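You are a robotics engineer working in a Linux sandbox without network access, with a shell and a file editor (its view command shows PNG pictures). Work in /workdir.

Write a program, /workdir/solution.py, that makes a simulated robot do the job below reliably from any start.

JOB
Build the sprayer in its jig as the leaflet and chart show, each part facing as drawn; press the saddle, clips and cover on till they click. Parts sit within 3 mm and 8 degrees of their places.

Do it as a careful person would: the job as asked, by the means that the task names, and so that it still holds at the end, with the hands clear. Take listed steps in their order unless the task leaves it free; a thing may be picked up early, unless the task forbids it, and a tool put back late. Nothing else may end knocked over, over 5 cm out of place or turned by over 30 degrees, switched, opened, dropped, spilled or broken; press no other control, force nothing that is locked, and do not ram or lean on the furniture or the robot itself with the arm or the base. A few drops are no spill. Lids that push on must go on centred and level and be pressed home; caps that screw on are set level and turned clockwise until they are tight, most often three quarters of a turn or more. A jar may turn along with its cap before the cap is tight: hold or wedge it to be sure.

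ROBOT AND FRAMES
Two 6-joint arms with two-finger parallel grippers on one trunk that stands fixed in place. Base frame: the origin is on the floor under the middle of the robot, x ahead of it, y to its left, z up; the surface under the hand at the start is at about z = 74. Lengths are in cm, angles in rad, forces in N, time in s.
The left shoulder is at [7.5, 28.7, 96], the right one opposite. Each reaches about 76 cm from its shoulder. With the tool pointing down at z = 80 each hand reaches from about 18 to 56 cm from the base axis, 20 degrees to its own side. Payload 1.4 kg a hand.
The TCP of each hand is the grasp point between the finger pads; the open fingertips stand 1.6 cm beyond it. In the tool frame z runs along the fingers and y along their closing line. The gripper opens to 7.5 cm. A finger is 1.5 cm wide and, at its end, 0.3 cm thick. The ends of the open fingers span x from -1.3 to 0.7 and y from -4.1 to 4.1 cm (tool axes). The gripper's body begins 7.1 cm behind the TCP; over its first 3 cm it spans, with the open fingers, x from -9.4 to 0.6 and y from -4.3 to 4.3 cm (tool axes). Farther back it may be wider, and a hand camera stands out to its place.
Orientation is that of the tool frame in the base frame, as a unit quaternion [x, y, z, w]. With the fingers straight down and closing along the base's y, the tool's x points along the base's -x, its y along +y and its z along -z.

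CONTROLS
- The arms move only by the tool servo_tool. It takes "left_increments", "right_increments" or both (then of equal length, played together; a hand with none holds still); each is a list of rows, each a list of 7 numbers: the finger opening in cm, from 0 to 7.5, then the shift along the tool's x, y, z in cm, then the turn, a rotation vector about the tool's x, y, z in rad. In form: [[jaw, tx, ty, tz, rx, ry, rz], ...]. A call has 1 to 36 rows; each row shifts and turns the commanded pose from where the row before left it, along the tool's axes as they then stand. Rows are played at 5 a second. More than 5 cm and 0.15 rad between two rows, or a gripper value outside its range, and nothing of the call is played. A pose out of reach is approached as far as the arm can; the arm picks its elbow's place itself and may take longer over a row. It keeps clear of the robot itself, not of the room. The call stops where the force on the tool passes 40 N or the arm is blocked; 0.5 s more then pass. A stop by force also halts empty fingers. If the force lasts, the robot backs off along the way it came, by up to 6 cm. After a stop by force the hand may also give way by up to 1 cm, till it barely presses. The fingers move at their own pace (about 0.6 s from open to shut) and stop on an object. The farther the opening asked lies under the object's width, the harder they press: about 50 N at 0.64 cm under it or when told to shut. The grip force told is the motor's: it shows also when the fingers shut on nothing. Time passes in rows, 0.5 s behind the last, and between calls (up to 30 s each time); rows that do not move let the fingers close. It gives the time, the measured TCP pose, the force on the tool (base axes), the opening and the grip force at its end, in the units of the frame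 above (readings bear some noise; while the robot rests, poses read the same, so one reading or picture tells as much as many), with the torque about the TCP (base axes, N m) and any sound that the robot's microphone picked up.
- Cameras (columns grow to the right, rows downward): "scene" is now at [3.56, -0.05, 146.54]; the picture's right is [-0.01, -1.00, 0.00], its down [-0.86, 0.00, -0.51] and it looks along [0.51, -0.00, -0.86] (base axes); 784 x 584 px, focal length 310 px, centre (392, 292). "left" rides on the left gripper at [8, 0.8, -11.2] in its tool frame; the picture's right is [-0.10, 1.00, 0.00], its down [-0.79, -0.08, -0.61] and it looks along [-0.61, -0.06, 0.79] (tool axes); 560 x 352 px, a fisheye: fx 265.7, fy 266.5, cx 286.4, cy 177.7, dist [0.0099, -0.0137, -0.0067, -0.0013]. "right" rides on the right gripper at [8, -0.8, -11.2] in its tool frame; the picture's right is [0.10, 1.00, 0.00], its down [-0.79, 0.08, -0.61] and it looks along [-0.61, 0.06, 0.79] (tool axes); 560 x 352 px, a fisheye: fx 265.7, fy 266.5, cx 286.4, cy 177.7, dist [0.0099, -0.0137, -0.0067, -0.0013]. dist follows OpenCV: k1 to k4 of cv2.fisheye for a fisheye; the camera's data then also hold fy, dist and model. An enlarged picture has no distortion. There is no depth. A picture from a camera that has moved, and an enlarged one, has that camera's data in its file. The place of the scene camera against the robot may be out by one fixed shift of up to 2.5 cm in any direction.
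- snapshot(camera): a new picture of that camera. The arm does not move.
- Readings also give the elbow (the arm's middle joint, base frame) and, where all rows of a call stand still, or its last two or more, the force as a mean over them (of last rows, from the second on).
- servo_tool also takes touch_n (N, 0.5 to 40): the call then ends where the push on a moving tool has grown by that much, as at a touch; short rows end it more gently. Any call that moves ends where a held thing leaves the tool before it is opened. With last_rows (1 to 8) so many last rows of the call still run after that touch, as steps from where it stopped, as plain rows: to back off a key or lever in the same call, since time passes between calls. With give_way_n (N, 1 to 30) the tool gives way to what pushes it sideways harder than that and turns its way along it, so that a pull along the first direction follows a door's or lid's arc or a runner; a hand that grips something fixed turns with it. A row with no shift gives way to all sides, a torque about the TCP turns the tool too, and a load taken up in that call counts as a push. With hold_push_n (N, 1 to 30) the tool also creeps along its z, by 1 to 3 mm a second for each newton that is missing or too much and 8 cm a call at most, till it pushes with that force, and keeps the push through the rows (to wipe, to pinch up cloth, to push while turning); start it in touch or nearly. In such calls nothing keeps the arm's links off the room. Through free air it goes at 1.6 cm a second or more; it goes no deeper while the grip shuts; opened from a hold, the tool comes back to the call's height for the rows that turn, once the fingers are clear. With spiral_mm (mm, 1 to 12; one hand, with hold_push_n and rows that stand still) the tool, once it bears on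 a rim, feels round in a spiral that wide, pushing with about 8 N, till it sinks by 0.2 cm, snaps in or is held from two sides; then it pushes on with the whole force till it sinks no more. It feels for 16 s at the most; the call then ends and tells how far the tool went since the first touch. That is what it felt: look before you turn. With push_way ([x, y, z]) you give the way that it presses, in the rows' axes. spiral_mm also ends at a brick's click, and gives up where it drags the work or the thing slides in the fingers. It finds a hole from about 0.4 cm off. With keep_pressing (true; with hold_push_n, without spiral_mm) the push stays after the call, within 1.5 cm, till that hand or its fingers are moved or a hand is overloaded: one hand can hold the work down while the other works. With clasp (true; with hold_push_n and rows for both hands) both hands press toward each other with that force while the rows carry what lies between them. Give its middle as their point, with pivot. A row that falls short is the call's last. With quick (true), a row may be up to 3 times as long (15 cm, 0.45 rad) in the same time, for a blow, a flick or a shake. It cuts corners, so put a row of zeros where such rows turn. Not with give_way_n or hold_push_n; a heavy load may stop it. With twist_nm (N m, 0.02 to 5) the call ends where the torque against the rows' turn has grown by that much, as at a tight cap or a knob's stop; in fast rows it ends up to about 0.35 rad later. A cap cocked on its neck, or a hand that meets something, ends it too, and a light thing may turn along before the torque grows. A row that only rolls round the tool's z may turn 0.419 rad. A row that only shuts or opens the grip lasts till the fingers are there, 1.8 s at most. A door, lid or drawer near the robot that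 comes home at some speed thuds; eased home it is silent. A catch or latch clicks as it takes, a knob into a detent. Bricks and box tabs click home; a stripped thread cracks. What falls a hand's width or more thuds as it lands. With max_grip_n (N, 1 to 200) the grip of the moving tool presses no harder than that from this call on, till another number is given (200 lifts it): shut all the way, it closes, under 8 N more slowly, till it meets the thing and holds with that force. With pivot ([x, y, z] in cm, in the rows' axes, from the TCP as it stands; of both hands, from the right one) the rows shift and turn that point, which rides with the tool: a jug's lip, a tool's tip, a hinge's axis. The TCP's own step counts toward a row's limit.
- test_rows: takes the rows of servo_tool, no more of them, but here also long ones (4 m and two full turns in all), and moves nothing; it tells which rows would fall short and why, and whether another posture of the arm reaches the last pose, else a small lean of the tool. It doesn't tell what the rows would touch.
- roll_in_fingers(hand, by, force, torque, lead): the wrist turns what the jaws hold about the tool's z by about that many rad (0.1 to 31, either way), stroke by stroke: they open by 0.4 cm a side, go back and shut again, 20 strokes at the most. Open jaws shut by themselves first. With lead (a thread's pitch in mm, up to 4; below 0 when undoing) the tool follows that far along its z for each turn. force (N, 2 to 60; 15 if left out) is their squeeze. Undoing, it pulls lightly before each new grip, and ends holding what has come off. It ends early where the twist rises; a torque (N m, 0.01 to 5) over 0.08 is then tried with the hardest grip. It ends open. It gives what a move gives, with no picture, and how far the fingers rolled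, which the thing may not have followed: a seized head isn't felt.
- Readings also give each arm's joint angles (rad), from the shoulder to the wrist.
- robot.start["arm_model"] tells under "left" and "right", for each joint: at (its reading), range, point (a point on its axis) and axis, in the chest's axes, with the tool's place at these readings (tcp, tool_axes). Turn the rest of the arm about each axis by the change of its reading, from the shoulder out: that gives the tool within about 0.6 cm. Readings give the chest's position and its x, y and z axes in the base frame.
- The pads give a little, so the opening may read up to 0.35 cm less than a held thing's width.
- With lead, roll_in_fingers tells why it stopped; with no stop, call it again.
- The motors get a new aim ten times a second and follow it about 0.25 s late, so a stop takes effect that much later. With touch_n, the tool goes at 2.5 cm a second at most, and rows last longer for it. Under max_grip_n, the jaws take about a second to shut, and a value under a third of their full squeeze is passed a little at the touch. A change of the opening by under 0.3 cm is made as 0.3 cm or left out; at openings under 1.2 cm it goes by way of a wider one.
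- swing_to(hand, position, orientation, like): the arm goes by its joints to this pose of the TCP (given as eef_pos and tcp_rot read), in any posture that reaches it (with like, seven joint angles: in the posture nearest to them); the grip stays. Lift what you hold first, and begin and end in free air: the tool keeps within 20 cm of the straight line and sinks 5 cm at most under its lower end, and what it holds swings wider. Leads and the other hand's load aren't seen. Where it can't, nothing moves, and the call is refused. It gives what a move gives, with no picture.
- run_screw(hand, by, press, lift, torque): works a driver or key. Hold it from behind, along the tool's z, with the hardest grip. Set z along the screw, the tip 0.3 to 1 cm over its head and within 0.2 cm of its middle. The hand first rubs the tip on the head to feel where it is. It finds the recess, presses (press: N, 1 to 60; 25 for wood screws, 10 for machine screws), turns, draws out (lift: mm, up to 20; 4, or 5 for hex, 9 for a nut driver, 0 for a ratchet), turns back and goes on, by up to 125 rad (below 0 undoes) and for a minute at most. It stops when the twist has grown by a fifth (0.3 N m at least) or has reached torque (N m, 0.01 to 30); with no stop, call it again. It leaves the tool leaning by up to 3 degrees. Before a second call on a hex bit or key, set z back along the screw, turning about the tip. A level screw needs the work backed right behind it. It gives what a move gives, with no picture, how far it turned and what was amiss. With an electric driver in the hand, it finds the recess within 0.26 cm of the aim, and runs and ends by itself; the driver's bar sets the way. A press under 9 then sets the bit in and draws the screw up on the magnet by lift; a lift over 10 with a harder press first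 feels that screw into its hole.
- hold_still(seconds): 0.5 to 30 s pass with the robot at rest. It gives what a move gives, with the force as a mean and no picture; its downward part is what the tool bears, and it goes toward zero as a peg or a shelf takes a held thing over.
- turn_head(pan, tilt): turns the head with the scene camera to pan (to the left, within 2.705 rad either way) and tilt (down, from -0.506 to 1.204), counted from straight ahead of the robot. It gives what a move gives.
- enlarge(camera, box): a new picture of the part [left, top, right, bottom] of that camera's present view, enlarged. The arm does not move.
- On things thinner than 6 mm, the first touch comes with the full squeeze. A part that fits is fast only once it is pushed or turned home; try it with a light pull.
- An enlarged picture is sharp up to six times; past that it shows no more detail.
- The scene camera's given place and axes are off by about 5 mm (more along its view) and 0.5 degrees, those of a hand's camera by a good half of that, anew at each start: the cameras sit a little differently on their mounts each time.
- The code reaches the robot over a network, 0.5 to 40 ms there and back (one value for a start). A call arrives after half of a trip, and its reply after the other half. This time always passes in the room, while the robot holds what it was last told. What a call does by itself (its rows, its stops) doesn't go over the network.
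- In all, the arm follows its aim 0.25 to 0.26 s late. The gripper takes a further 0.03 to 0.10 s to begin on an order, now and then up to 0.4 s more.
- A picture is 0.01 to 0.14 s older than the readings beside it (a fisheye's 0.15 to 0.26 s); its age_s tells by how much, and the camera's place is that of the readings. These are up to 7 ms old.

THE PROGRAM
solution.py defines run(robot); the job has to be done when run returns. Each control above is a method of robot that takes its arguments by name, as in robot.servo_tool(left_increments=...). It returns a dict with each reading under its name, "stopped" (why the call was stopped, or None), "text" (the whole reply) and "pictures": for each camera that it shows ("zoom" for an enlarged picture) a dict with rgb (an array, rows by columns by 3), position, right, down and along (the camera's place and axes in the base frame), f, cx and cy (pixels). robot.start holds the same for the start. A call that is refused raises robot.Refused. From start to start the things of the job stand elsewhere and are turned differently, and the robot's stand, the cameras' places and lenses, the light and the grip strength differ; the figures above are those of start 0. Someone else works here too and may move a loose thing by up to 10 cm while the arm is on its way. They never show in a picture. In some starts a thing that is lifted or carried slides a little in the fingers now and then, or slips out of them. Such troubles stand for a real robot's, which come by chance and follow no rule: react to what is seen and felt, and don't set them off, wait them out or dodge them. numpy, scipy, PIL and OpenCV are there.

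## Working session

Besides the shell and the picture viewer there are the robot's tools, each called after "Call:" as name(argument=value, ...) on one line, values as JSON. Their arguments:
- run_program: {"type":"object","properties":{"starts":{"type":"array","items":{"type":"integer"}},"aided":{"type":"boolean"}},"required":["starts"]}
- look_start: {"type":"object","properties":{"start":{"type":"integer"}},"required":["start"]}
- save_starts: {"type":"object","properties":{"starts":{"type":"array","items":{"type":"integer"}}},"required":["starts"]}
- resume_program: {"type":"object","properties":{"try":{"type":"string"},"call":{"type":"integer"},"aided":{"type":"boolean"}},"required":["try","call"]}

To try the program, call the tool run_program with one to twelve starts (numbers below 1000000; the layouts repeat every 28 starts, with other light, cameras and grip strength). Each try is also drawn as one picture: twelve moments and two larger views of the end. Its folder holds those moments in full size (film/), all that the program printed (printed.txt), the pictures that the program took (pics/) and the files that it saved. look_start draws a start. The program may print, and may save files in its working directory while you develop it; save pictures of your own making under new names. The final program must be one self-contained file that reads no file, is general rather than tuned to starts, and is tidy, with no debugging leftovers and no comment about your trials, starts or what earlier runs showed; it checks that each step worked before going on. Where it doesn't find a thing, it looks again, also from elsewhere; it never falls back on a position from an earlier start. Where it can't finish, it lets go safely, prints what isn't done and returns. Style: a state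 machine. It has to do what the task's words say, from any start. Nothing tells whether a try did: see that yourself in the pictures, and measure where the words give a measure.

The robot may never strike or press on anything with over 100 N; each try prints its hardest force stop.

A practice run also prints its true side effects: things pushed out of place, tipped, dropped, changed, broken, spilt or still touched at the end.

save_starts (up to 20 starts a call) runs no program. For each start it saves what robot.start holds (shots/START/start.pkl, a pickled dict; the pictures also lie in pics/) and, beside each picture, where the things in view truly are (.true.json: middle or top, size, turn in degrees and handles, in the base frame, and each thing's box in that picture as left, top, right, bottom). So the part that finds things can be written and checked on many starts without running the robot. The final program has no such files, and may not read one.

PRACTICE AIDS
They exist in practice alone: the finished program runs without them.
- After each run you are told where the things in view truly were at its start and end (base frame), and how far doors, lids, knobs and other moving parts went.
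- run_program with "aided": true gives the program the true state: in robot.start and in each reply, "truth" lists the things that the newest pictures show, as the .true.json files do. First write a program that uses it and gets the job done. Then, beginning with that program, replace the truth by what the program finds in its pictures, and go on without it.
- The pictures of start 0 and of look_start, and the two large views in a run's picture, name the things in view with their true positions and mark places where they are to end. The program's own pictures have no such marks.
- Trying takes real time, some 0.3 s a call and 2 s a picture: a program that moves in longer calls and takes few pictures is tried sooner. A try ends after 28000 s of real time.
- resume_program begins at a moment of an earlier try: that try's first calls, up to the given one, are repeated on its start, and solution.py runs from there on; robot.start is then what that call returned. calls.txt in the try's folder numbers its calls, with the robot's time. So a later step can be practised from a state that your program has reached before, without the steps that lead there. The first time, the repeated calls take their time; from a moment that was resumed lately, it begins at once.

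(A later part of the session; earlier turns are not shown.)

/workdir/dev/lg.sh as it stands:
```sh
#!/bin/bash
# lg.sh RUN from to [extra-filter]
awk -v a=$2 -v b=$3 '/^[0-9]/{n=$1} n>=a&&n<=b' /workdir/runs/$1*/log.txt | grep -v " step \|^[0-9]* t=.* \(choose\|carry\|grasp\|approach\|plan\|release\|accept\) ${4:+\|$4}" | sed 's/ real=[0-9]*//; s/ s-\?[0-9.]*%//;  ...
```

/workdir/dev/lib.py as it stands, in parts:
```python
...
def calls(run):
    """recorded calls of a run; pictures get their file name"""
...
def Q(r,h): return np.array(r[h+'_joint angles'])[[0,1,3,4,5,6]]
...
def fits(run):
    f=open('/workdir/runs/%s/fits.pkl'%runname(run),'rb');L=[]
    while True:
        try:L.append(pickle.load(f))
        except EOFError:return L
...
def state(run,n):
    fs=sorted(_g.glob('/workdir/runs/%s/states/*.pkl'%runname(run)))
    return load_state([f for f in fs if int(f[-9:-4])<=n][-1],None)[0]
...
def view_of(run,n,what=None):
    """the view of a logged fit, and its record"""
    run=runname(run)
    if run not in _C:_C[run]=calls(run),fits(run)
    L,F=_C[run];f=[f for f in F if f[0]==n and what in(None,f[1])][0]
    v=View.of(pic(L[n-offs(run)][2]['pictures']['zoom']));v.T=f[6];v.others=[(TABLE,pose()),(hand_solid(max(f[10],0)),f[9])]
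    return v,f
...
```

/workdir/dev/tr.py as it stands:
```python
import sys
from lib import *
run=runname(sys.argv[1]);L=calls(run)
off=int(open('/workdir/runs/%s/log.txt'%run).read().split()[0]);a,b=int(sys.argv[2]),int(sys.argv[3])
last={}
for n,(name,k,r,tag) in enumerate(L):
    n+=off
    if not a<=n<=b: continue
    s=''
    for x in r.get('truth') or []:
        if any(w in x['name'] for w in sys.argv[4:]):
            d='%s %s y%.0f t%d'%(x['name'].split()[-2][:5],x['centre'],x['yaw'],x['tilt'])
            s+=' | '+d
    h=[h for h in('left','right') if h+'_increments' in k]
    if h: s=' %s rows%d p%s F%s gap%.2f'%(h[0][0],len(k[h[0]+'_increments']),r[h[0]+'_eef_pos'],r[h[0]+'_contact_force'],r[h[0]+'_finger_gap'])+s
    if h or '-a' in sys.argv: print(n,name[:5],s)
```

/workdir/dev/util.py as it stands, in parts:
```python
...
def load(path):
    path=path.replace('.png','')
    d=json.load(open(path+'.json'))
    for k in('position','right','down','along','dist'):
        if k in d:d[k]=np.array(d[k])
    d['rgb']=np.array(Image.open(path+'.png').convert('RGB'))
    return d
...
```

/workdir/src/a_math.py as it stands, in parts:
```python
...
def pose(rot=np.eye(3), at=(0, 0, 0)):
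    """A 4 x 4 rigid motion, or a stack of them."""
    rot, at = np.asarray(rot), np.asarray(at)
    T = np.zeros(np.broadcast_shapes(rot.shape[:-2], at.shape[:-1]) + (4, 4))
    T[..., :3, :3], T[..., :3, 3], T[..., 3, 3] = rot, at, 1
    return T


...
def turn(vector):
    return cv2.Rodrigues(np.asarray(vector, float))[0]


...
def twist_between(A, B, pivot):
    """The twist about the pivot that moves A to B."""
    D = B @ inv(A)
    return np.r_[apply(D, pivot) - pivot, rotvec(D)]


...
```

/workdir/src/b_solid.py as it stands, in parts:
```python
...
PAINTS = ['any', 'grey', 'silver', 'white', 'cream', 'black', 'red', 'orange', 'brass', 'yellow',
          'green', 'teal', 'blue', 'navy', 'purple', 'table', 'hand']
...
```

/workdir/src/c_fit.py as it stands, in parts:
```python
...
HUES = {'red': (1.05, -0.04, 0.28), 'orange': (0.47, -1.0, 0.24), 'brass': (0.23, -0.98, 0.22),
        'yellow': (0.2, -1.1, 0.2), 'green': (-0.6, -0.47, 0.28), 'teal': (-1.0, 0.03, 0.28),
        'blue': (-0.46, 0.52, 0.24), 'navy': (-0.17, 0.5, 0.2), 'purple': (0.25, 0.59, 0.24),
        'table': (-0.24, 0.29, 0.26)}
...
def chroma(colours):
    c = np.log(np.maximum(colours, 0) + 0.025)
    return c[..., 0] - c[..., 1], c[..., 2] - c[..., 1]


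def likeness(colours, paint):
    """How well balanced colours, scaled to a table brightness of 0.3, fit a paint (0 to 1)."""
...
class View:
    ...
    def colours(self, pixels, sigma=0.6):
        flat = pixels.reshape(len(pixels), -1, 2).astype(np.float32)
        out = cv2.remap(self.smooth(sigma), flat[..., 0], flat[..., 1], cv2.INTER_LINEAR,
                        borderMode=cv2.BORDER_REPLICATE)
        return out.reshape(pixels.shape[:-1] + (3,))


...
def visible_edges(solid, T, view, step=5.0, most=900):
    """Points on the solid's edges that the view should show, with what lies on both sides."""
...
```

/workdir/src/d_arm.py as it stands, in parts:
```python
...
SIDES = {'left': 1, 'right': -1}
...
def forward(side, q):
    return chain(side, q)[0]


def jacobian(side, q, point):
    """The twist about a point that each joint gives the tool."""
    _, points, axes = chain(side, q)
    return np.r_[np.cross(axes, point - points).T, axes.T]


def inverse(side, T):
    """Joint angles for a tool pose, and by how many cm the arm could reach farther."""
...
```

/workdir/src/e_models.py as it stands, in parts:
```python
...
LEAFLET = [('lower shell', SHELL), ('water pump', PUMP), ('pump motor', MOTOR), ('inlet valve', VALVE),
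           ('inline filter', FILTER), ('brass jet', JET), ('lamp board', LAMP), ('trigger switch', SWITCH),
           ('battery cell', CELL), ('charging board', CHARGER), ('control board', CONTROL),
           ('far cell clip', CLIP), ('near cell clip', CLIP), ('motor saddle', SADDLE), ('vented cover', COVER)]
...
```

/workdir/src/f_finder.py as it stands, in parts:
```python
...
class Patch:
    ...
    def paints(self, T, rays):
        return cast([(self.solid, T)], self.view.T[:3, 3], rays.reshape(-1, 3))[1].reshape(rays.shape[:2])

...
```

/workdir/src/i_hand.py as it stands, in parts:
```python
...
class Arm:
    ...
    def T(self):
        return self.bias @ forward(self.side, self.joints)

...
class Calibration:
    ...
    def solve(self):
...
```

View /tmp/a.png

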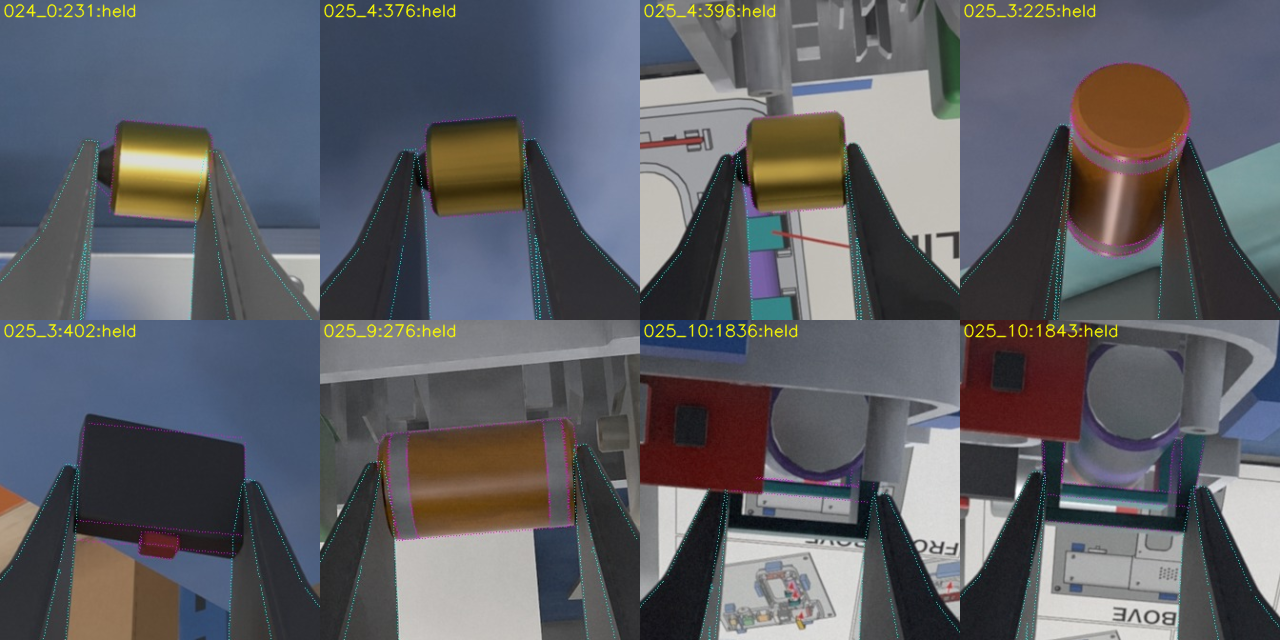

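```bash
cd /workdir && sed -n 1,128p src/c_fit.py; grep -n "PAINTS\b" src/b_solid.py | head -3
```

```text
# ---------------------------------------------------------------- pictures and model fitting

# Colour of each paint as (log red/green, log blue/green) once grey is balanced, and its tolerance.
HUES = {'red': (1.05, -0.04, 0.28), 'orange': (0.47, -1.0, 0.24), 'brass': (0.23, -0.98, 0.22),
        'yellow': (0.2, -1.1, 0.2), 'green': (-0.6, -0.47, 0.28), 'teal': (-1.0, 0.03, 0.28),
        'blue': (-0.46, 0.52, 0.24), 'navy': (-0.17, 0.5, 0.2), 'purple': (0.25, 0.59, 0.24),
        'table': (-0.24, 0.29, 0.26)}

# Range of brightness of the paints that have no colour.
SHADES = {'black': (-1, 0.38), 'hand': (-1, 0.46), 'grey': (0.1, 9), 'silver': (0.05, 9), 'cream': (0.2, 9),
          'white': (0.23, 9)}


def chroma(colours):
    c = np.log(np.maximum(colours, 0) + 0.025)
    return c[..., 0] - c[..., 1], c[..., 2] - c[..., 1]


def likeness(colours, paint):
    """How well balanced colours, scaled to a table brightness of 0.3, fit a paint (0 to 1)."""
    name = PAINTS[paint]
    u, v = chroma(colours)
    strength = np.hypot(u, v)
    if name in HUES:
        u0, v0, tolerance = HUES[name]
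        off = np.arctan2(u * v0 - v * u0, u * u0 + v * v0)
        share = strength / math.hypot(u0, v0)
        return np.exp(-0.5 * (off / tolerance) ** 2) * np.clip((share - 0.2) / 0.25, 0, 1)
    if name == 'any':
        return np.ones(u.shape, np.float32)
    light = colours.mean(-1)
    plain = np.exp(-0.5 * (strength / {'silver': 0.45, 'cream': 0.28}.get(name, 0.21)) ** 2)
    low, high = SHADES[name]
    return plain * np.clip(np.minimum(light - low, high - light) / 0.13, 0, 1)


def balance(raw):
    """The gain that makes the grey things among these colours grey, and the table 0.3 bright."""
    colours = raw.reshape(-1, 3) / np.float32(255)
    u, v = chroma(colours)
    light = colours.mean(1)
    plain = (np.hypot(u, v) < 0.2) & (light > 0.3) & (light < 0.9)
    table = (v - u > 0.35) & (v - u < 0.95) & (np.abs(u + v) < 0.25)
    tint, levels = np.ones(3), [(0.0, 0.03)]
    if plain.mean() > 0.04:
        tint = np.median(light[plain, None] / colours[plain], 0)
        levels.append((math.log(0.55 / np.median(light[plain])), 0.3 * plain.mean()))
    if table.mean() > 0.04:
        levels.append((math.log(0.3 / np.median(light[table])), table.mean()))
    values, weights = zip(*levels)
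    return tint * math.exp(np.average(values, weights=weights))


class View:
    """An undistorted picture, its camera's pose and the gain that balances its colours."""

    def __init__(self, raw, T, f, centre, gain=1.0):
        self.raw, self.T, self.f, self.centre, self.gain = raw, T, f, centre, gain
        self.size = np.array(raw.shape[1::-1])
        self.blurred = {}
        self.others = []

    @classmethod
    def of(cls, picture):
        u, _, v = np.linalg.svd(np.stack([picture[k] for k in ('right', 'down', 'along')], 1))
        return cls(picture['rgb'], pose(u @ v, picture['position']), picture['f'],
                   np.array([picture['cx'], picture['cy']]) - 0.5, balance(picture['rgb'][::6, ::6]))

    def cut(self, low, side, shrink=1.0):
        """The box of these sides, from this pixel on, as a view of its own."""
        side = np.ceil(np.broadcast_to(side, 2)).astype(int)
        size = np.round(side * shrink).astype(int)
        patch = cv2.getRectSubPix(self.raw, tuple(side.tolist()), tuple((low + (side - 1) / 2).tolist()))
        view = View(cv2.resize(patch, tuple(size.tolist()), interpolation=cv2.INTER_AREA), self.T,
                    self.f * size[0] / side[0], (self.centre - low + 0.5) * size / side - 0.5, self.gain)
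        view.others = self.others
        return view

    def around(self, point, radius, pixels=None):
        """What lies within a radius of a point, shrunk to so many pixels a side."""
        half = math.ceil(radius * self.scale(point))
        return self.cut(np.round(self.project(point)) - half, 2 * half, pixels / (2 * half) if pixels else 1.0)

    def whole(self, scale):
        """The whole view, shrunk to so many pixels for a cm of the table."""
        return self.cut(np.zeros(2), self.size, min(1.0, scale / self.scale(self.on_level(self.size / 2, TABLE_Z))))

    def smooth(self, sigma):
        if sigma not in self.blurred:
            colours = self.raw.astype(np.float32) * (np.float32(self.gain) / 255)
            self.blurred[sigma] = cv2.GaussianBlur(colours, (0, 0), sigma)
        return self.blurred[sigma]

    def pixels(self):
        return np.stack(np.meshgrid(np.arange(self.size[0]), np.arange(self.size[1])), -1)

    def project(self, points):
        c = apply(inv(self.T), points)
        return self.centre + self.f * c[..., :2] / np.maximum(c[..., 2:], 1e-3)

    def rays(self, pixels):
        d = (np.asarray(pixels, float) - self.centre) / self.f
        return unit(np.concatenate([d, np.ones(d.shape[:-1] + (1,))], -1)) @ self.T[:3, :3].T

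    def on_level(self, pixels, z):
        rays, eye = self.rays(pixels), self.T[:3, 3]
        return eye + rays * ((z - eye[2]) / rays[..., 2:])

    def scale(self, point):
        """Pixels per cm at a point."""
        return self.f / max(1.0, (point - self.T[:3, 3]) @ self.T[:3, 2])

    def shows(self, pixels, margin=3):
        return ((pixels > margin) & (pixels < self.size - 1 - margin)).all(-1)

    def colours(self, pixels, sigma=0.6):
        flat = pixels.reshape(len(pixels), -1, 2).astype(np.float32)
        out = cv2.remap(self.smooth(sigma), flat[..., 0], flat[..., 1], cv2.INTER_LINEAR,
                        borderMode=cv2.BORDER_REPLICATE)
        return out.reshape(pixels.shape[:-1] + (3,))


Edges = namedtuple('Edges', 'points pixels normals paints contrast weights index along')


def visible_edges(solid, T, view, step=5.0, most=900):
    """Points on the solid's edges that the view should show, with what lies on both sides."""
    eye = view.T[:3, 3]
3:PAINTS = ['any', 'grey', 'silver', 'white', 'cream', 'black', 'red', 'orange', 'brass', 'yellow',
5:PAINT = {name: i for i, name in enumerate(PAINTS)}
```

```bash
cd /workdir/dev; cat > m_col.py <<'E'
from lib import *
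import collections
D=collections.defaultdict(list);K=dict(LEAFLET)
for run in ['024_start0','024_start1','025_start2','025_start3','025_start4','025_start9','025_start10']:
    F=fits(run);seen=collections.Counter()
    for f in F:
        if f[1] not in('held','sight') or f[5]<.28 or K[f[2]].large: continue
        seen[f[1],f[2]]+=1
        if seen[f[1],f[2]]>3: continue
        v,f=view_of(run,f[0],f[1]);e=visible_edges(K[f[2]].solid,f[4],v)
        for side,s in((0,-1),(1,1)):
            c=v.colours((e.pixels+s*3*e.normals)[:,None])[:,0]
            for p in set(e.paints[:,side]):
                if p in K[f[2]].solid.paints and p: D[f[2].split()[-2 if 'board' in f[2] else -1],p].append(c[e.paints[:,side]==p])
pickle.dump(dict(D),open('/tmp/col.pkl','wb'))
E
python3 m_col.py; cat > m_col2.py <<'E'
from lib import *
D=pickle.load(open('/tmp/col.pkl','rb'))
for (n,p),cs in sorted(D.items()):
    c=np.vstack(cs);u,v=chroma(c);per=[likeness(x,p).mean() for x in cs if len(x)>10]
    if not per: continue
    s='%-9s%-7s like %s'%(n,PAINTS[p],np.percentile(per,[5,25,50]).round(2))
    if PAINTS[p] in HUES:
        u0,v0,t=HUES[PAINTS[p]];off=np.arctan2(u*v0-v*u0,u*u0+v*v0);s+=' off %s share %s'%(np.percentile(off,[10,25,50,75,90]).round(2),np.percentile(np.hypot(u,v)/np.hypot(u0,v0),[10,25,50]).round(2))
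    else: s+=' str %s light %s'%(np.percentile(np.hypot(u,v),[25,50,75,90]).round(2),np.percentile(c.mean(1),[10,25,50,90]).round(2))
    print(s)
E
python3 m_col2.py
```

```text
cell     red     like [0.74 0.89 0.94] off [-0.16 -0.04  0.01  0.03  0.05] share [0.44 0.66 0.94]
cell     purple  like [0.56 0.75 0.83] off [-0.15 -0.08 -0.03  0.03  0.18] share [0.47 0.63 0.84]
charging silver  like [0.94 0.96 0.97] str [0.05 0.08 0.12 0.15] light [0.28 0.3  0.36 0.78]
charging black   like [0.38 0.38 0.38] str [0.15 0.26 0.56 0.8 ] light [0.09 0.13 0.22 0.27]
charging red     like [0.5  0.58 0.69] off [-0.06 -0.01  0.02  0.05  0.07] share [0.22 0.35 0.82]
clip     teal    like [0.54 0.83 0.91] off [-0.06 -0.04 -0.02  0.02  0.12] share [0.4  0.63 0.84]
control  silver  like [0.95 0.96 0.97] str [0.06 0.07 0.11 0.14] light [0.31 0.35 0.41 0.56]
control  cream   like [0.81 0.88 0.9 ] str [0.12 0.13 0.14 0.15] light [0.38 0.42 0.5  0.72]
control  black   like [0.59 0.71 0.79] str [0.04 0.07 0.11 0.3 ] light [0.08 0.13 0.15 0.25]
control  green   like [0.32 0.44 0.62] off [0.01 0.04 0.08 0.12 0.2 ] share [0.18 0.34 0.95]
filter   white   like [0.54 0.77 0.87] str [0.02 0.03 0.04 0.07] light [0.27 0.36 0.48 0.71]
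filter   orange  like [0.51 0.59 0.7 ] off [-0.46 -0.27 -0.11 -0.03  0.03] share [0.26 0.5  0.75]
jet      black   like [0.43 0.56 0.63] str [0.04 0.11 0.25 0.36] light [0.07 0.11 0.15 0.37]
jet      brass   like [0.33 0.43 0.74] off [-0.15 -0.1  -0.01  0.14  1.48] share [0.19 0.37 0.53]
lamp     cream   like [0.28 0.55 0.64] str [0.06 0.08 0.1  0.13] light [0.2  0.25 0.3  0.47]
lamp     navy    like [0.39 0.59 0.68] off [-0.27 -0.18 -0.07  0.03  0.08] share [0.29 0.53 0.95]
motor    silver  like [0.67 0.89 0.97] str [0.02 0.05 0.1  0.37] light [0.19 0.27 0.38 0.6 ]
motor    red     like [0.88 0.92 0.95] off [-0.08 -0.02  0.01  0.04  0.07] share [0.55 0.74 0.94]
motor    brass   like [0.66 0.86 0.94] off [-0.08 -0.04 -0.01  0.03  0.16] share [0.39 0.61 0.78]
pump     white   like [0.83 0.94 0.97] str [0.02 0.03 0.04 0.05] light [0.39 0.5  0.61 0.84]
pump     cream   like [0.55 0.82 0.9 ] str [0.07 0.1  0.12 0.13] light [0.27 0.35 0.46 0.7 ]
pump     black   like [0.76 0.86 0.91] str [0.03 0.04 0.08 0.16] light [0.09 0.14 0.17 0.26]
saddle   yellow  like [0.69 0.84 0.9 ] off [-0.12 -0.04 -0.    0.02  0.03] share [0.36 0.65 0.9 ]
switch   black   like [0.66 0.82 0.88] str [0.03 0.06 0.11 0.18] light [0.07 0.09 0.13 0.23]
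switch   red     like [0.43 0.74 0.93] off [-0.13 -0.06 -0.    0.04  0.08] share [0.31 0.58 0.83]
valve    green   like [0.7  0.83 0.93] off [-0.09 -0.05 -0.02  0.05  0.17] share [0.61 0.89 1.04]
```

```bash
cd /workdir; dev/lg.sh 025_start3 896 1010 "base\|REPLY" | head -90; dev/lg.sh 025_start10 1975 2040 "base" | head -50
```

```text
 gap 3.51 3.62 F [.1 .3 -.8]
 899 held .7 [-.033 .019 -.068] [-.1 -.3 -1.1] n213
900 t=1308 align motor saddle
 901 held .64 [.003 -.007 .006] [.2 .7 .2] n181
 align [.31 -.37 -1.2] [-1.04 -.4 -.35]
 905 held .65 [.008 .003 -.005] [-.2 .4 -.1] n180
 align [-.072 -.020 -.083] [-.55 .37 -.2]
910 t=1318 insert motor saddle
 push [-.04 -.08 .29] [-.7 .3 1.7]
 push [-.08 -.08 .14] [2.2 -.9 3.4]
 916 held .54 [.039 -.010 -.002] [.6 -1.5 .4] n144
 inserted rise .07 [-.03 -.07 .22]
 released 4.41 [-.039 .012 .039]
 TRUTH motor saddle [.0 .16 .14] yaw 180 tilt 18
920 t=1332 check motor saddle
 925 placed0 .83 [-.11 .11 .18] [-18.5 -.3 .0] n381
 CHECK motor saddle .23 18.50
925 t=1337 mend motor saddle
925 t=1337 press motor saddle
 press left [52.04 5.36 81.46] t21 az-105 r5 sl2.4
 touch [-.19 .06 .15] [-1.4 .1 1.4]
 push [-.22 .08 .03] [.2 .2 6.4] 0
 push [-.25 .11 -.06] [1.4 -1.6 10.4] 0
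 push [-.28 .13 -.15] [.2 .3 14.0] 0
 push [-.31 .18 -.24] [-.3 -1.2 17.8] 0
 push [-.37 .21 -.32] [-1.8 .3 21.2] 0
 push [-.56 .3 -.55] [.0 .7 24.4] 0
 push [-.69 .37 -.94] [.4 -.6 27.6] 0
 STOPPED Stopped('stopped in row 5 (left hand): the arm was blocked (hand on something outside); the commanded pose is now the mea
943 t=1363 recover motor saddle
945 t=1367 search motor saddle
 survey: jig [46.4 -2.06] boards [1, -1] missing []
955 t=1372 check motor saddle
 962 placed0 .42 [-.06 -.2 .79] [-3.5 -.5 -.7] n402
 CHECK motor saddle .81 3.60
 965 placed0 .21 [-.66 -.12 .6] [-.8 23.2 4.3] n504
 CHECK motor saddle .9 23.56
965 t=1399 search motor saddle
 survey: jig [46.4 -2.06] boards [1, -1] missing []
975 t=1406 check motor saddle
 982 placed0 .41 [-.06 -.21 .82] [-3.6 -.3 -.6] n409
 CHECK motor saddle .84 3.65
 985 placed0 .37 [-.43 .54 .72] [.4 .4 -1.1] n573
 CHECK motor saddle .99 1.27
985 t=1434 mend motor saddle
 L w3.6 c1.9 [51.83 6.11 81.11] t22 az-91 r0 sl3.2 -> [52.23 5.59 80.8] t23 az-88 r0 sl3.0 seat
 reach [-.28 .51 -1.02] [-2.0 .4 .7]
1001 t=1461 let_go motor saddle
1004 t=1466 relocate motor saddle
1004 t=1466 check motor saddle
 1009 placed0 .8 [-.02 -.03 .16] [-.1 -.2 .6] n345
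 CHECK motor saddle .16 .61
1009 t=1473 press motor saddle
 press left [52.32 4.78 81.47] t15 az-29 r0 sl1.9
 touch [-.56 .38 -.02] [-1.2 1.0 2.1]
 push [-.64 .43 -.12] [-.7 .8 8.3] 0
 push [-.63 .48 -.22] [-.5 .7 11.2] 0
 push [-.65 .51 -.35] [-.6 .6 14.1] 0
 push [-.66 .57 -.41] [3.2 -.9 18.8] 0
 push [-.71 .61 -.52] [-.8 .9 22.0] 0
 push [-.88 .7 -.76] [-1.3 1.6 25.3] 0
 STOPPED Stopped('stopped in row 7 (left hand): the arm was blocked (hand on something outside); the commanded pose is now the mea
 gap 3.24 3.62 F [-.7 -.3 .0]
 1978 held .78 [.2 0 .23] [0 .5 -.6] n166
1979 t=2758 align motor saddle
 1980 held .83 [-.007 -.001 .009] [-.1 -.3 -.1] n168
 align [.58 -.58 -1.68] [-.55 -.38 -.92]
 1987 held .67 [-.004 -.002 .004] [.0 .2 .1] n169
 align [-.11 -.44 -.34] [-.13 .37 -.22]
 1993 held .67 [.006 -.006 -.011] [.1 -.1 .0] n168
 align [.2 -.07 -.48] [1.75 -.29 .28]
 1999 held .65 [.004 .002 -.006] [-.1 0 -.0] n166
 align [.03 -.42 -.1] [-.28 -.14 -.05]
2004 t=2780 insert motor saddle
 push [-.24 .13 .4] [2.0 -.5 .0]
 push [-.26 .21 .22] [-1.3 .0 .4]
 2011 held .65 [0 -.005 .004] [.2 .1 .1] n161
 inserted rise .45 [-.17 .28 .71]
 released 4.44 [-.05 .13 -.0]
 TRUTH motor saddle [.1 .06 .14] yaw 180 tilt 0
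2015 t=2795 check motor saddle
 2020 placed0 .82 [-.04 -.01 .16] [.0 .0 .3] n362
 CHECK motor saddle .16 .35
2020 t=2799 press motor saddle
 press left [56.21 9.74 81.47] t20 az-22 r0 sl2.6
 touch [-.22 .22 .15] [-9.4 3.9 1.6]
 push [-.19 .21 .05] [2.1 .1 4.8] 0
 push [-.3 .31 -.11] [-1.9 1.1 7.3] 0
 push [-.29 .3 -.25] [-.8 -.1 11.6] 0
 push [-.34 .33 -.38] [.7 -.4 16.4] 0
 push [-.43 .4 -.52] [-2.1 .1 19.0] 0
 push [-.57 .45 -.74] [-1.6 .2 22.7] 0
 push [-.62 .47 -.91] [1.2 -1.2 26.8] 0
 REPLY 2827.7 stopped in row 4 (left hand): the arm was blocked (hand on something outside); the commanded pose is now the measure
 STOPPED Stopped('stopped in row 4 (left hand): the arm was blocked (hand on something outside); the commanded pose is now the mea
2038 t=2828 recover motor saddle
 REPLY 2829.0 None ['stops so far', 'pictures'] ['stops so far: 1']
 REPLY 2831.0 None ['stops so far', 'pictures'] ['stops so far: 1']
2040 t=2831 search motor saddle
 REPLY 2835.6 None ['stops so far', 'pictures'] ['stops so far: 1']
 survey: jig [50.41 2.85] boards [1, -1] missing ['motor saddle']
 REPLY 2845.8 None ['stops so far', 'pictures'] ['stops so far: 1']
 scan [56.23 9.73 76.0] False
 REPLY 2852.5 None ['stops so far', 'pictures'] ['stops so far: 1']
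 scan [56.41 2.85 76.0] True
```

```bash
cd /workdir; for r in 024_start0 024_start1 025_start3 025_start10; do awk -v r=$r '/^[0-9]/{if(p)print r,p,"|",t,"|",l; p=""; if($4=="press"&&$6!="shell")p=$1" "$5" "$6} p&&/^    press/{p=p" "$2" "$6" "$7" "$8" "$9} p&&/touch/{t=$2" "$3" "$4} p&&/push/{l=$0; sub(/^ */,"",l)}' runs/$r/log.txt; done; python3 dev/tr.py 025_start10 2021 2040 saddle | cut -c1-150
```

```text
024_start0 651 far cell left t10 az-32 r0 sl1.9 | [0.29 -0.23 0.13] | push [0.15 -0.14 -0.34] [0.20 0.40 15.30] 1
024_start0 712 near cell left t10 az-33 r0 sl4.4 | [0.14 -0.14 0.17] | push [0.10 -0.04 -0.28] [0.80 -1.00 16.10] 1
024_start1 660 far cell left t10 az-25 r0 sl4.4 | [0.11 -0.04 0.10] | push [0.06 0.08 -0.31] [-1.70 0.60 17.00] 1
024_start1 822 near cell left t10 az-26 r0 sl7.1 | [0.23 -0.04 0.23] | push [0.18 0.04 -0.28] [-0.20 0.20 15.80] 1
024_start1 901 motor saddle left t20 az-22 r0 sl1.5 | [0.27 -0.15 0.14] | push [0.04 -0.03 -0.40] [-0.30 0.40 14.80] 1
024_start1 1018 vented cover left t20 az-29 r0 sl2.5 | [0.35 -0.18 0.37] | push [0.13 0.03 -0.22] [-1.00 0.50 18.50] 1
025_start3 647 far cell left t10 az-33 r0 sl6.9 | [-0.09 0.04 0.38] | push [-0.41 0.22 -0.39] [0.40 0.00 27.60] 1
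025_start3 783 near cell left t10 az-35 r0 sl9.2 | [-0.03 -0.00 0.13] | push [-0.49 0.21 -0.87] [-0.30 0.50 29.30] 0
025_start3 846 near cell left t10 az-35 r0 sl9.0 | [-0.04 0.14 0.09] | push [-0.17 0.11 -0.27] [0.00 0.30 16.00] 1
025_start3 925 motor saddle left t21 az-105 r5 sl2.4 | [-0.19 0.06 0.15] | push [-0.69 0.37 -0.94] [0.40 -0.60 27.60] 0
025_start3 1009 motor saddle left t15 az-29 r0 sl1.9 | [-0.56 0.38 -0.02] | push [-0.88 0.70 -0.76] [-1.30 1.60 25.30] 0
025_start3 1048 motor saddle left t15 az-29 r0 sl1.9 | [-0.25 0.09 0.01] | push [-0.43 0.12 -0.39] [-2.20 1.20 13.60] 1
025_start3 1186 vented cover right t15 az34 r0 sl3.0 | [0.05 0.03 0.12] | push [-0.22 -0.09 -0.29] [-1.20 -0.90 19.30] 1
025_start10 1774 far cell left t10 az-25 r0 sl5.8 | [-0.16 0.39 0.25] | push [-0.57 0.59 -0.99] [-0.30 0.30 28.70] 0
025_start10 1891 near cell left t10 az-26 r0 sl8.1 | [0.04 0.22 0.28] | push [-0.07 0.27 -0.20] [0.30 0.50 13.90] 1
025_start10 2020 motor saddle left t20 az-22 r0 sl2.6 | [-0.22 0.22 0.15] | push [-0.62 0.47 -0.91] [1.20 -1.20 26.80] 0
2021 servo  l rows19 p[56.47, 9.09, 83.73] F[-4.3, 1.0, 0.3] gap0.00 | motor [56.9, 8.7, 78.7] y90 t0
2024 servo  l rows5 p[56.93, 8.49, 82.43] F[-3.1, 1.3, -0.5] gap0.00 | motor [56.9, 8.7, 78.7] y90 t0
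2025 servo  l rows2 p[56.94, 8.48, 82.44] F[-2.0, 2.2, 0.0] gap0.00 | motor [56.9, 8.7, 78.7] y90 t0
2026 servo  l rows2 p[56.94, 8.47, 82.45] F[-2.4, 0.8, -0.4] gap0.00 | motor [56.9, 8.7, 78.7] y90 t0
2027 servo  l rows2 p[56.94, 8.47, 82.45] F[-1.7, 0.5, 0.1] gap0.00 | motor [56.9, 8.7, 78.7] y90 t0
2028 servo  l rows2 p[56.94, 8.47, 82.45] F[-1.8, 1.2, -0.4] gap0.00 | motor [56.9, 8.7, 78.7] y90 t0
2029 servo  l rows2 p[56.94, 8.46, 82.45] F[-1.8, 1.2, -0.3] gap0.00 | motor [56.9, 8.7, 78.7] y90 t0
2030 servo  l rows6 p[56.76, 8.67, 81.73] F[-9.4, 3.9, 1.6] gap0.00 | motor [57.0, 8.7, 78.7] y89 t1
2031 servo  l rows7 p[56.76, 8.59, 81.63] F[2.1, 0.1, 4.8] gap0.00 | motor [56.9, 8.7, 78.7] y89 t1
2032 servo  l rows7 p[56.66, 8.72, 81.47] F[-1.9, 1.1, 7.3] gap0.00 | motor [56.9, 8.8, 78.7] y89 t6
2033 servo  l rows7 p[56.7, 8.76, 81.32] F[-0.8, -0.1, 11.6] gap0.00 | motor [56.9, 8.8, 78.7] y89 t7
2034 servo  l rows7 p[56.66, 8.82, 81.19] F[0.7, -0.4, 16.4] gap0.00 | motor [57.0, 8.8, 78.7] y89 t9
2035 servo  l rows7 p[56.56, 8.85, 81.05] F[-2.1, 0.1, 19.0] gap0.00 | motor [56.9, 8.8, 78.7] y89 t9
2036 servo  l rows7 p[56.41, 8.92, 80.82] F[-1.6, 0.2, 22.7] gap0.00 | motor [56.9, 8.8, 78.7] y89 t8
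2037 servo  l rows7 p[56.34, 8.86, 80.65] F[1.2, -1.2, 26.8] gap0.00 | motor [56.9, 8.8, 78.6] y89 t7
2038 servo  l rows7 p[57.16, 8.73, 81.77] F[-2.6, 2.1, -0.9] gap0.00 | motor [56.9, 8.7, 78.7] y89 t0
2039 servo  l rows4 p[57.13, 8.72, 81.73] F[-3.4, 0.8, 0.3] gap0.00 | motor [56.9, 8.7, 78.7] y89 t0
2040 servo  l rows7 p[55.93, 9.2, 84.05] F[2.7, -1.2, -0.1] gap0.00 | motor [56.9, 8.7, 78.7] y90 t0
```

```bash
cd /workdir/dev; cat ../src/d_arm.py | sed -n 1,68p; cat > m_trail.py <<'E'
from lib import *
import zlib
for run in ['024_start0','024_start1','025_start2','025_start3','025_start4','025_start9','025_start10']:
    D={1:[],-1:[]}
    lines={int(l.split()[0]):l.split()[3] for l in reversed(list(open(f'/workdir/runs/{run}/log.txt'))) if l[0]!=' '}
    ns=[n for n,s in lines.items() if s in('carry','align','check','relocate')]
    for n in sorted(ns)[:50]:
        job=state(run,n);a=job.arm;D[a.side].append(a.command-a.motors)
    for s,d in D.items():
        d=np.array(d)*1e3
        if len(d)>5: print(run,s,len(d),' '.join('%5.1f..%4.1f'%tuple(np.percentile(d[:,j],[12,88])) for j in range(6)))
E
python3 m_trail.py
```

```text
# ---------------------------------------------------------------- arm kinematics

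SIDES = {'left': 1, 'right': -1}
DOWN = np.diag([-1.0, 1.0, -1.0])
JOINT_LO = np.array([-2.583, -1.535, 0.035, -1.535, 0.035, -2.059])
JOINT_HI = np.array([3.019, 2.059, 3.054, 1.535, 3.106, 2.059])
UPPER_ARM, FOREARM, CRANK = 26.4, math.hypot(24.5, 6), math.atan2(6, 24.5)
LEAST_BEND = 0.12
WRIST_TO_TCP = np.array([-4.4, 0, -16.63])


def shoulder(side):
    return np.array([6, 30 * side, 96.0])


def chain(side, q):
    """The tool's pose, and a point on and the direction of each joint's axis."""
    q = np.asarray(q)
    rot = rz(-side * q[..., 0])
    points = [shoulder(side) + 0 * rot[..., 0], shoulder(side) + 2 * rot[..., 0]]
    axes = [-side * rot[..., 2]] + [rot[..., 1]] * 3
    for angle, link in ((q[..., 1], (0, 0, UPPER_ARM)), (q[..., 2] - np.pi / 2, (24.5, 0, 6)),
                        (q[..., 3] - np.pi / 2, (0, 0, -7.4))):
        rot = rot @ ry(angle)
        points.append(points[-1] + rot @ link)
    axes.append(side * rot[..., 0])
    rot = rot @ rx(side * (q[..., 4] - np.pi / 2)) @ rz(side * q[..., 5])
    T = pose(rot @ DOWN, points[-1] + rot @ WRIST_TO_TCP)
    return T, np.stack(points + points[-1:], -2), np.stack(axes + [side * rot[..., 2]], -2)


def forward(side, q):
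    return chain(side, q)[0]


def jacobian(side, q, point):
    """The twist about a point that each joint gives the tool."""
    _, points, axes = chain(side, q)
    return np.r_[np.cross(axes, point - points).T, axes.T]


def inverse(side, T):
    """Joint angles for a tool pose, and by how many cm the arm could reach farther."""
    rot = T[..., :3, :3] @ DOWN
    x, y, z = np.moveaxis(T[..., :3, 3] - rot @ WRIST_TO_TCP - shoulder(side), -1, 0)
    heading = np.arctan2(y, x)
    local = rz(-heading) @ rot
    pitch = np.arctan2(local[..., 0, 2], local[..., 2, 2])
    out, up = np.hypot(x, y) - 2 + 7.4 * np.sin(pitch), z + 7.4 * np.cos(pitch)
    span = np.hypot(out, up)
    bend = np.arccos(np.clip((span ** 2 - UPPER_ARM ** 2 - FOREARM ** 2) / (2 * UPPER_ARM * FOREARM),
                             -1, math.cos(LEAST_BEND)))
    lean = np.arctan2(out, up) - np.arctan2(FOREARM * np.sin(bend), UPPER_ARM + FOREARM * np.cos(bend))
    q = np.stack([-side * heading, lean, bend + CRANK, pitch + np.pi - lean - bend - CRANK,
                  np.pi / 2 - side * np.arcsin(np.clip(local[..., 1, 2], -1, 1)),
                  side * np.arctan2(local[..., 1, 0], local[..., 1, 1])], -1)
    return q, UPPER_ARM + FOREARM - span


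def sag(side, q):
    """By how much the links hang under the motors' angles; it is the shoulder that gives under the arm's weight."""
    lever = np.linalg.norm((apply(forward(side, q), (-3, 0, -12)) - shoulder(side))[..., :2], axis=-1)
    return np.multiply.outer(lever - 40, (0, 2.3e-4, 0, 0, 0, 0))


def reachable(side, T):
    q, slack = inverse(side, T)
    return slack > 0.25 and np.minimum(q - JOINT_LO, JOINT_HI - q).min() > 0.035
024_start0 1 22  -1.5.. 4.8 -22.6..-3.9  -1.4..23.1 -14.0.. 6.2  -3.4.. 6.7  -3.3.. 2.9
024_start0 -1 28  -2.4.. 4.1 -14.5.. 3.6 -11.4..12.2  -7.4..11.5  -3.8.. 6.2  -4.2.. 2.9
024_start1 1 31  -2.0.. 3.3 -16.4.. 2.2 -10.0..11.5  -3.8..14.1  -1.8.. 9.5  -0.8..10.5
024_start1 -1 19  -0.8.. 3.8  -8.3..14.8 -14.6.. 0.7  -1.5..11.0  -1.9.. 7.4  -3.0.. 6.7
025_start2 1 26  -0.2.. 5.1 -11.3.. 7.3 -20.5..-0.7  -3.9..12.9  -2.4.. 7.5  -3.0.. 5.7
025_start2 -1 22  -2.4.. 2.8 -19.1.. 3.4  -5.4..25.1 -15.7.. 5.9   0.8.. 7.5  -5.1.. 2.8
025_start3 1 17  -4.9.. 1.9  -9.6..10.5 -24.0..-4.5   1.2..15.9  -9.3.. 4.6  -9.1.. 1.6
025_start3 -1 33  -4.8.. 2.7 -13.6.. 6.9 -12.4.. 6.8  -8.2.. 9.1  -5.7.. 5.4  -6.6.. 2.3
025_start4 1 34  -1.1.. 4.1 -17.4.. 2.5 -10.5.. 8.4  -5.9..10.7  -3.5.. 4.8  -3.1.. 3.6
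025_start9 1 29  -3.6.. 1.7 -15.1.. 6.7 -13.8..11.7 -10.5..12.3  -2.9.. 5.8  -6.6..-0.5
025_start9 -1 18  -3.2.. 0.6 -10.8..38.6 -94.3..-3.5   3.4..51.3  -7.3.. 4.1  -7.4.. 0.7
025_start10 1 45  -0.5.. 6.6 -21.0.. 4.5 -17.4..15.8  -9.5..16.3  -5.7.. 7.2  -3.2.. 8.6
```

```bash
cd /workdir/dev; cat > m_trail.py <<'E'
from lib import *
for run in ['024_start0','024_start1','025_start2','025_start3','025_start4','025_start9','025_start10']:
  L=calls(run)
  for h,side in SIDES.items():
    def motors(r):
        q=Q(r,h);p=np.array(r[h+'_eef_pos']);J=jacobian(side,q,p)[:3]
        return q+J.T@np.linalg.solve(J@J.T+200*np.eye(3),p-forward(side,q)[:3,3])
    m=motors(L[0][2]);C=forward(side,m);R=[];X=[]
    for name,k,r,t in L[1:]:
        rows=k.get(h+'_increments')
        if not rows: continue
        for row in rows: C=C@pose(turn(np.array(row[4:])),row[1:4])
        m2=motors(r)
        if r['stopped'] or 'out of reach' in r['text']: break
        q,sl=inverse(side,C)
        if sl>4 and abs(r[h+'_contact_force'][2])<2.5: R.append((q-m2,m2-m));X.append(twist_between(forward(side,m2),C,C[:3,3]))
        m=m2
    R=np.array(R)*1e3
    if len(R)<40: continue
    s=''
    for j in range(6):
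        up,dn=np.median(R[R[:,1,j]>4,0,j]),np.median(R[R[:,1,j]<-4,0,j]);s+=' %5.1f±%3.1f'%((up+dn)/2,(up-dn)/2)
    print(run,h[0],len(R),s,' mean twist',np.mean(X,0).round(3))
E
python3 m_trail.py
```

```text
024_start0 l 216    0.3±3.2  -2.6±6.7   4.2±3.2  -2.3±4.7   0.7±3.5  -2.1±2.8  mean twist [-0.089  0.055 -0.026  0.002 -0.001 -0.002]
024_start0 r 197    0.2±2.3  -1.7±6.5  -0.7±1.7   0.0±2.0  -0.4±3.9  -2.3±2.3  mean twist [ 0.01  -0.025  0.022 -0.    -0.002  0.002]
024_start1 l 202    0.8±3.1  -4.3±7.3   2.5±1.3   0.5±4.4   0.8±4.2   3.0±3.7  mean twist [-0.113 -0.003  0.043  0.002  0.     0.003]
024_start1 r 153    1.6±2.3   1.7±6.3  -4.2±0.3   0.3±1.3   1.7±3.6   2.3±3.1  mean twist [ 0.022  0.064 -0.099 -0.002  0.    -0.001]
025_start2 l 118    2.2±1.9   1.1±7.1  -6.6±2.6   1.8±3.9   0.3±2.5   1.0±3.1  mean twist [ 0.163 -0.151 -0.    -0.002 -0.003 -0.002]
025_start2 r 85   -1.0±2.4  -2.3±6.9  -0.2±2.3   1.2±1.3   0.8±3.7  -2.2±3.0  mean twist [ 0.023 -0.054  0.105 -0.001 -0.003  0.001]
025_start3 l 143   -0.5±2.3   5.0±6.0  -8.7±2.2   3.4±3.7  -0.8±4.5  -2.0±3.9  mean twist [ 0.086 -0.021 -0.107  0.     0.002 -0.002]
025_start3 r 302   -0.5±2.8   2.3±5.4  -1.9±2.2  -2.2±4.0   0.2±3.5  -1.6±2.6  mean twist [ 0.076 -0.058 -0.139 -0.001 -0.001  0.001]
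025_start4 l 156    0.3±2.4  -2.1±6.7  -1.2±2.5   0.4±3.0   0.2±4.1  -1.2±2.8  mean twist [ 0.044 -0.028  0.075  0.    -0.003 -0.001]
025_start9 l 143   -1.8±1.9   1.5±4.8  -8.2±3.3   1.5±3.7  -1.2±3.8  -4.0±2.0  mean twist [ 0.153  0.107  0.039  0.001 -0.003 -0.002]
025_start10 l 280    1.2±2.8  -4.1±5.5   4.2±1.0  -4.5±1.9  -0.1±3.0  -1.6±2.3  mean twist [-0.033 -0.055  0.064 -0.001 -0.004 -0.002]
025_start10 r 187   -0.2±2.5  -2.1±6.4   1.6±1.0   0.0±3.0  -0.8±4.3  -0.8±2.9  mean twist [-0.002 -0.011  0.025 -0.    -0.002 -0.001]
```

```bash
cd /workdir; for r in 024_start0 024_start1 025_start2 025_start3 025_start4 025_start9 025_start10; do awk -v r=$r '/^    [LR] w/{pl=$1" "$2" "$7" "$8" "$9" "$10} /^[0-9].* (let_go|lay_aside) /{sub(/^ */,"",p);print substr(r,1,3) substr(r,10),$1,$4,$5,$6,"|",pl,"|",p} !/REPLY/&&/^ /{p=$0}' runs/$r/log.txt; done | cut -c1-150
```

```text
0240 232 let_go brass jet | R w1.9 t7 az-5 r0 sl7.1 | 231 held 0.32 [-0.17 0.00 -0.07] [-0.10 -0.00 -0.00] n75 s0.4%
0240 538 let_go control board | R w0.2 t8 az3 r0 sl21.4 | gap 0.34 0.16 F [-0.70 -0.40 -0.30]
0240 738 let_go motor saddle | L w3.6 t45 az51 r0 sl27.1 | gap 3.25 3.60 F [0.30 -0.40 0.40]
0240 753 let_go motor saddle | L w3.6 t45 az52 r0 sl27.6 | gap 3.25 3.60 F [-0.70 -0.30 -0.30]
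0241 553 let_go control board | R w0.2 t23 az3 r0 sl23.7 | gap 0.03 0.16 F [-0.50 0.20 0.90]
0241 715 let_go near cell | L w2.7 t38 az29 r0 sl4.3 | reach [-0.10 -0.37 0.33] [-0.60 -3.30 2.30]
0241 729 let_go near cell | L w2.7 t38 az28 r0 sl4.5 | reach [-0.02 -0.61 0.98] [-1.90 0.50 4.30]
0241 744 let_go near cell | L w2.7 t38 az30 r0 sl3.7 | gap 2.37 2.70 F [-1.80 2.00 1.50]
0241 939 lay_aside vented cover | R w3.6 t30 az97 r0 sl4.0 | 939 base 0.26 [0.04 -0.01 0.43] [0.10 -0.10 0.20] n215 s-0.0%
0241 963 lay_aside vented cover | R w1.5 t22 az43 r1 sl3.7 | 963 base 0.29 [0.03 -0.13 0.23] [0.00 -0.40 -0.10] n207 s-0.0%
0252 185 let_go pump motor | L w4.2 t1 az123 r0 sl6.1 | gap 4.80 4.20 F [0.30 0.80 0.10]
0252 386 let_go lamp board | L w0.2 t52 az4 r0 sl37.4 | gap 0.03 0.16 F [0.80 -0.30 -0.10]
0252 458 lay_aside trigger switch | R w2.8 t45 az27 r0 sl24.5 | 458 base 0.17 [0.11 0.08 0.27] [0.20 -0.10 0.10] n798 s-0.0%
0252 572 let_go charging board | R w0.2 t30 az91 r0 sl10.9 | gap 0.03 0.16 F [-0.10 0.80 -0.30]
0252 641 lay_aside control board | R w0.2 t30 az1 r0 sl23.0 | 641 base 0.80 [0.069 0.082 0.012] [-0.000 -0.000 0.000] n340 s0.0%
0253 226 let_go inline filter | R w1.8 t23 az130 r2 sl16.9 | 225 held 0.18 [-0.02 0.03 -0.11] [0.10 -0.60 0.20] n336 s-0.0%
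0253 301 lay_aside brass jet | L w1.9 t1 az68 r0 sl28.8 | 301 base 0.73 [0.43 0.05 0.06] [0.30 0.30 0.80] n662 s0.0%
0253 403 let_go trigger switch | R w2.8 t23 az-135 r0 sl17.8 | 402 held 0.30 [-0.16 0.03 0.01] [-0.40 -0.30 0.40] n134 s0.5%
0253 497 let_go charging board | R w0.2 t0 az-124 r0 sl21.0 | gap 0.03 0.16 F [0.00 0.10 0.10]
0253 700 let_go near cell | R w2.7 t37 az-86 r0 sl20.1 | gap 0.00 2.72 F [0.50 0.40 -1.20]
0253 1001 let_go motor saddle | L w3.6 t22 az-91 r0 sl3.2 | reach [-0.28 0.51 -1.02] [-2.00 0.40 0.70]
0253 1114 lay_aside vented cover | R w1.5 t7 az1 r0 sl4.2 | 1114 base 0.38 [0.25 -0.02 -0.08] [0.10 -0.10 -0.00] n174 s0.0%
0253 1135 lay_aside vented cover | R w1.5 t8 az-108 r0 sl9.9 | 1135 base 0.28 [0.09 -0.18 -0.12] [-0.50 -0.30 0.40] n188 s0.0%
0254 117 let_go water pump | L w2.6 t15 az90 r0 sl24.5 | reach [0.93 0.45 1.49] [-3.60 -4.20 11.20]
0254 131 let_go water pump | L w2.6 t15 az-89 r0 sl16.1 | reach [0.98 0.30 1.29] [-0.50 0.50 8.30]
0254 377 let_go brass jet | L w1.9 t7 az103 r0 sl7.2 | 376 held 0.30 [-0.065 -0.031 -0.012] [0.10 0.00 0.00] n72 s0.9%
0254 397 lay_aside brass jet | L w1.9 t7 az107 r0 sl7.7 | 397 base 0.68 [-0.09 -0.12 0.16] [-0.00 0.20 -0.20] n625 s0.0%
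0254 549 let_go trigger switch | L w2.8 t37 az60 r0 sl22.7 | gap 0.00 2.80 F [-0.30 -0.20 -0.90]
0259 417 lay_aside battery cell | R w6.5 t2 az-81 r0 sl9.6 | 417 base 0.77 [-0.04 0.11 0.09] [0.30 0.00 0.00] n836 s-0.1%
0259 553 lay_aside control board | R w0.2 t35 az-5 r3 sl24.6 | 553 base 0.40 [-0.20 -0.20 0.26] [0.80 0.20 -0.40] n798 s-0.0%
0259 645 lay_aside control board | R w0.2 t39 az1 r0 sl2.1 | inserted rise 0.00 [-0.37 0.02 0.46]
0259 743 lay_aside control board | R w0.2 t33 az-16 r10 sl1.6 | inserted rise 0.00 [-0.33 -0.01 0.46]
02510 366 lay_aside lower shell | L w1.5 t23 az-9 r4 sl7.9 | inserted rise 0.00 [-0.56 0.00 1.60]
02510 508 lay_aside lower shell | L w3.6 t9 az-0 r0 sl3.1 | inserted rise 0.11 [0.10 0.01 0.67]
02510 892 lay_aside lower shell | L w1.5 t14 az-7 r2 sl7.7 | STOPPED Stopped(None) gap 1.41 [1.00 -0.10 -1.50]
02510 896 lay_aside lower shell | L w1.5 t17 az-18 r6 sl5.0 | STOPPED Stopped(None) gap 1.41 [0.70 1.20 -1.50]
02510 958 let_go lower shell | L w3.6 t17 az-1 r0 sl14.3 | reach [-0.09 0.59 0.79] [0.00 1.70 5.30]
02510 1024 let_go water pump | L w3.5 t21 az-129 r1 sl12.5 | reach [0.89 -0.15 0.62] [0.90 0.00 1.50]
02510 1044 let_go water pump | L w3.5 t29 az-131 r0 sl12.5 | gap 2.64 3.50 F [1.10 -1.30 0.70]
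02510 1294 let_go inline filter | L w3.2 t1 az78 r0 sl4.6 | reach again [0.14 0.32 0.34] [0.00 1.00 -0.30]
02510 1421 let_go lamp board | L w0.2 t7 az3 r0 sl23.4 | gap 0.03 0.16 F [0.20 0.10 1.50]
02510 1565 let_go battery cell | L w6.5 t1 az-17 r1 sl9.3 | reach [-0.34 0.27 -0.24] [-4.10 0.50 0.80]
02510 1932 let_go motor saddle | L w3.6 t45 az47 r1 sl20.7 | reach again [-0.08 0.22 0.41] [-1.40 0.50 0.10]
02510 1953 let_go motor saddle | L w3.6 t46 az47 r0 sl20.8 | reach again [-0.02 0.33 0.41] [-0.90 0.40 -0.60]
```

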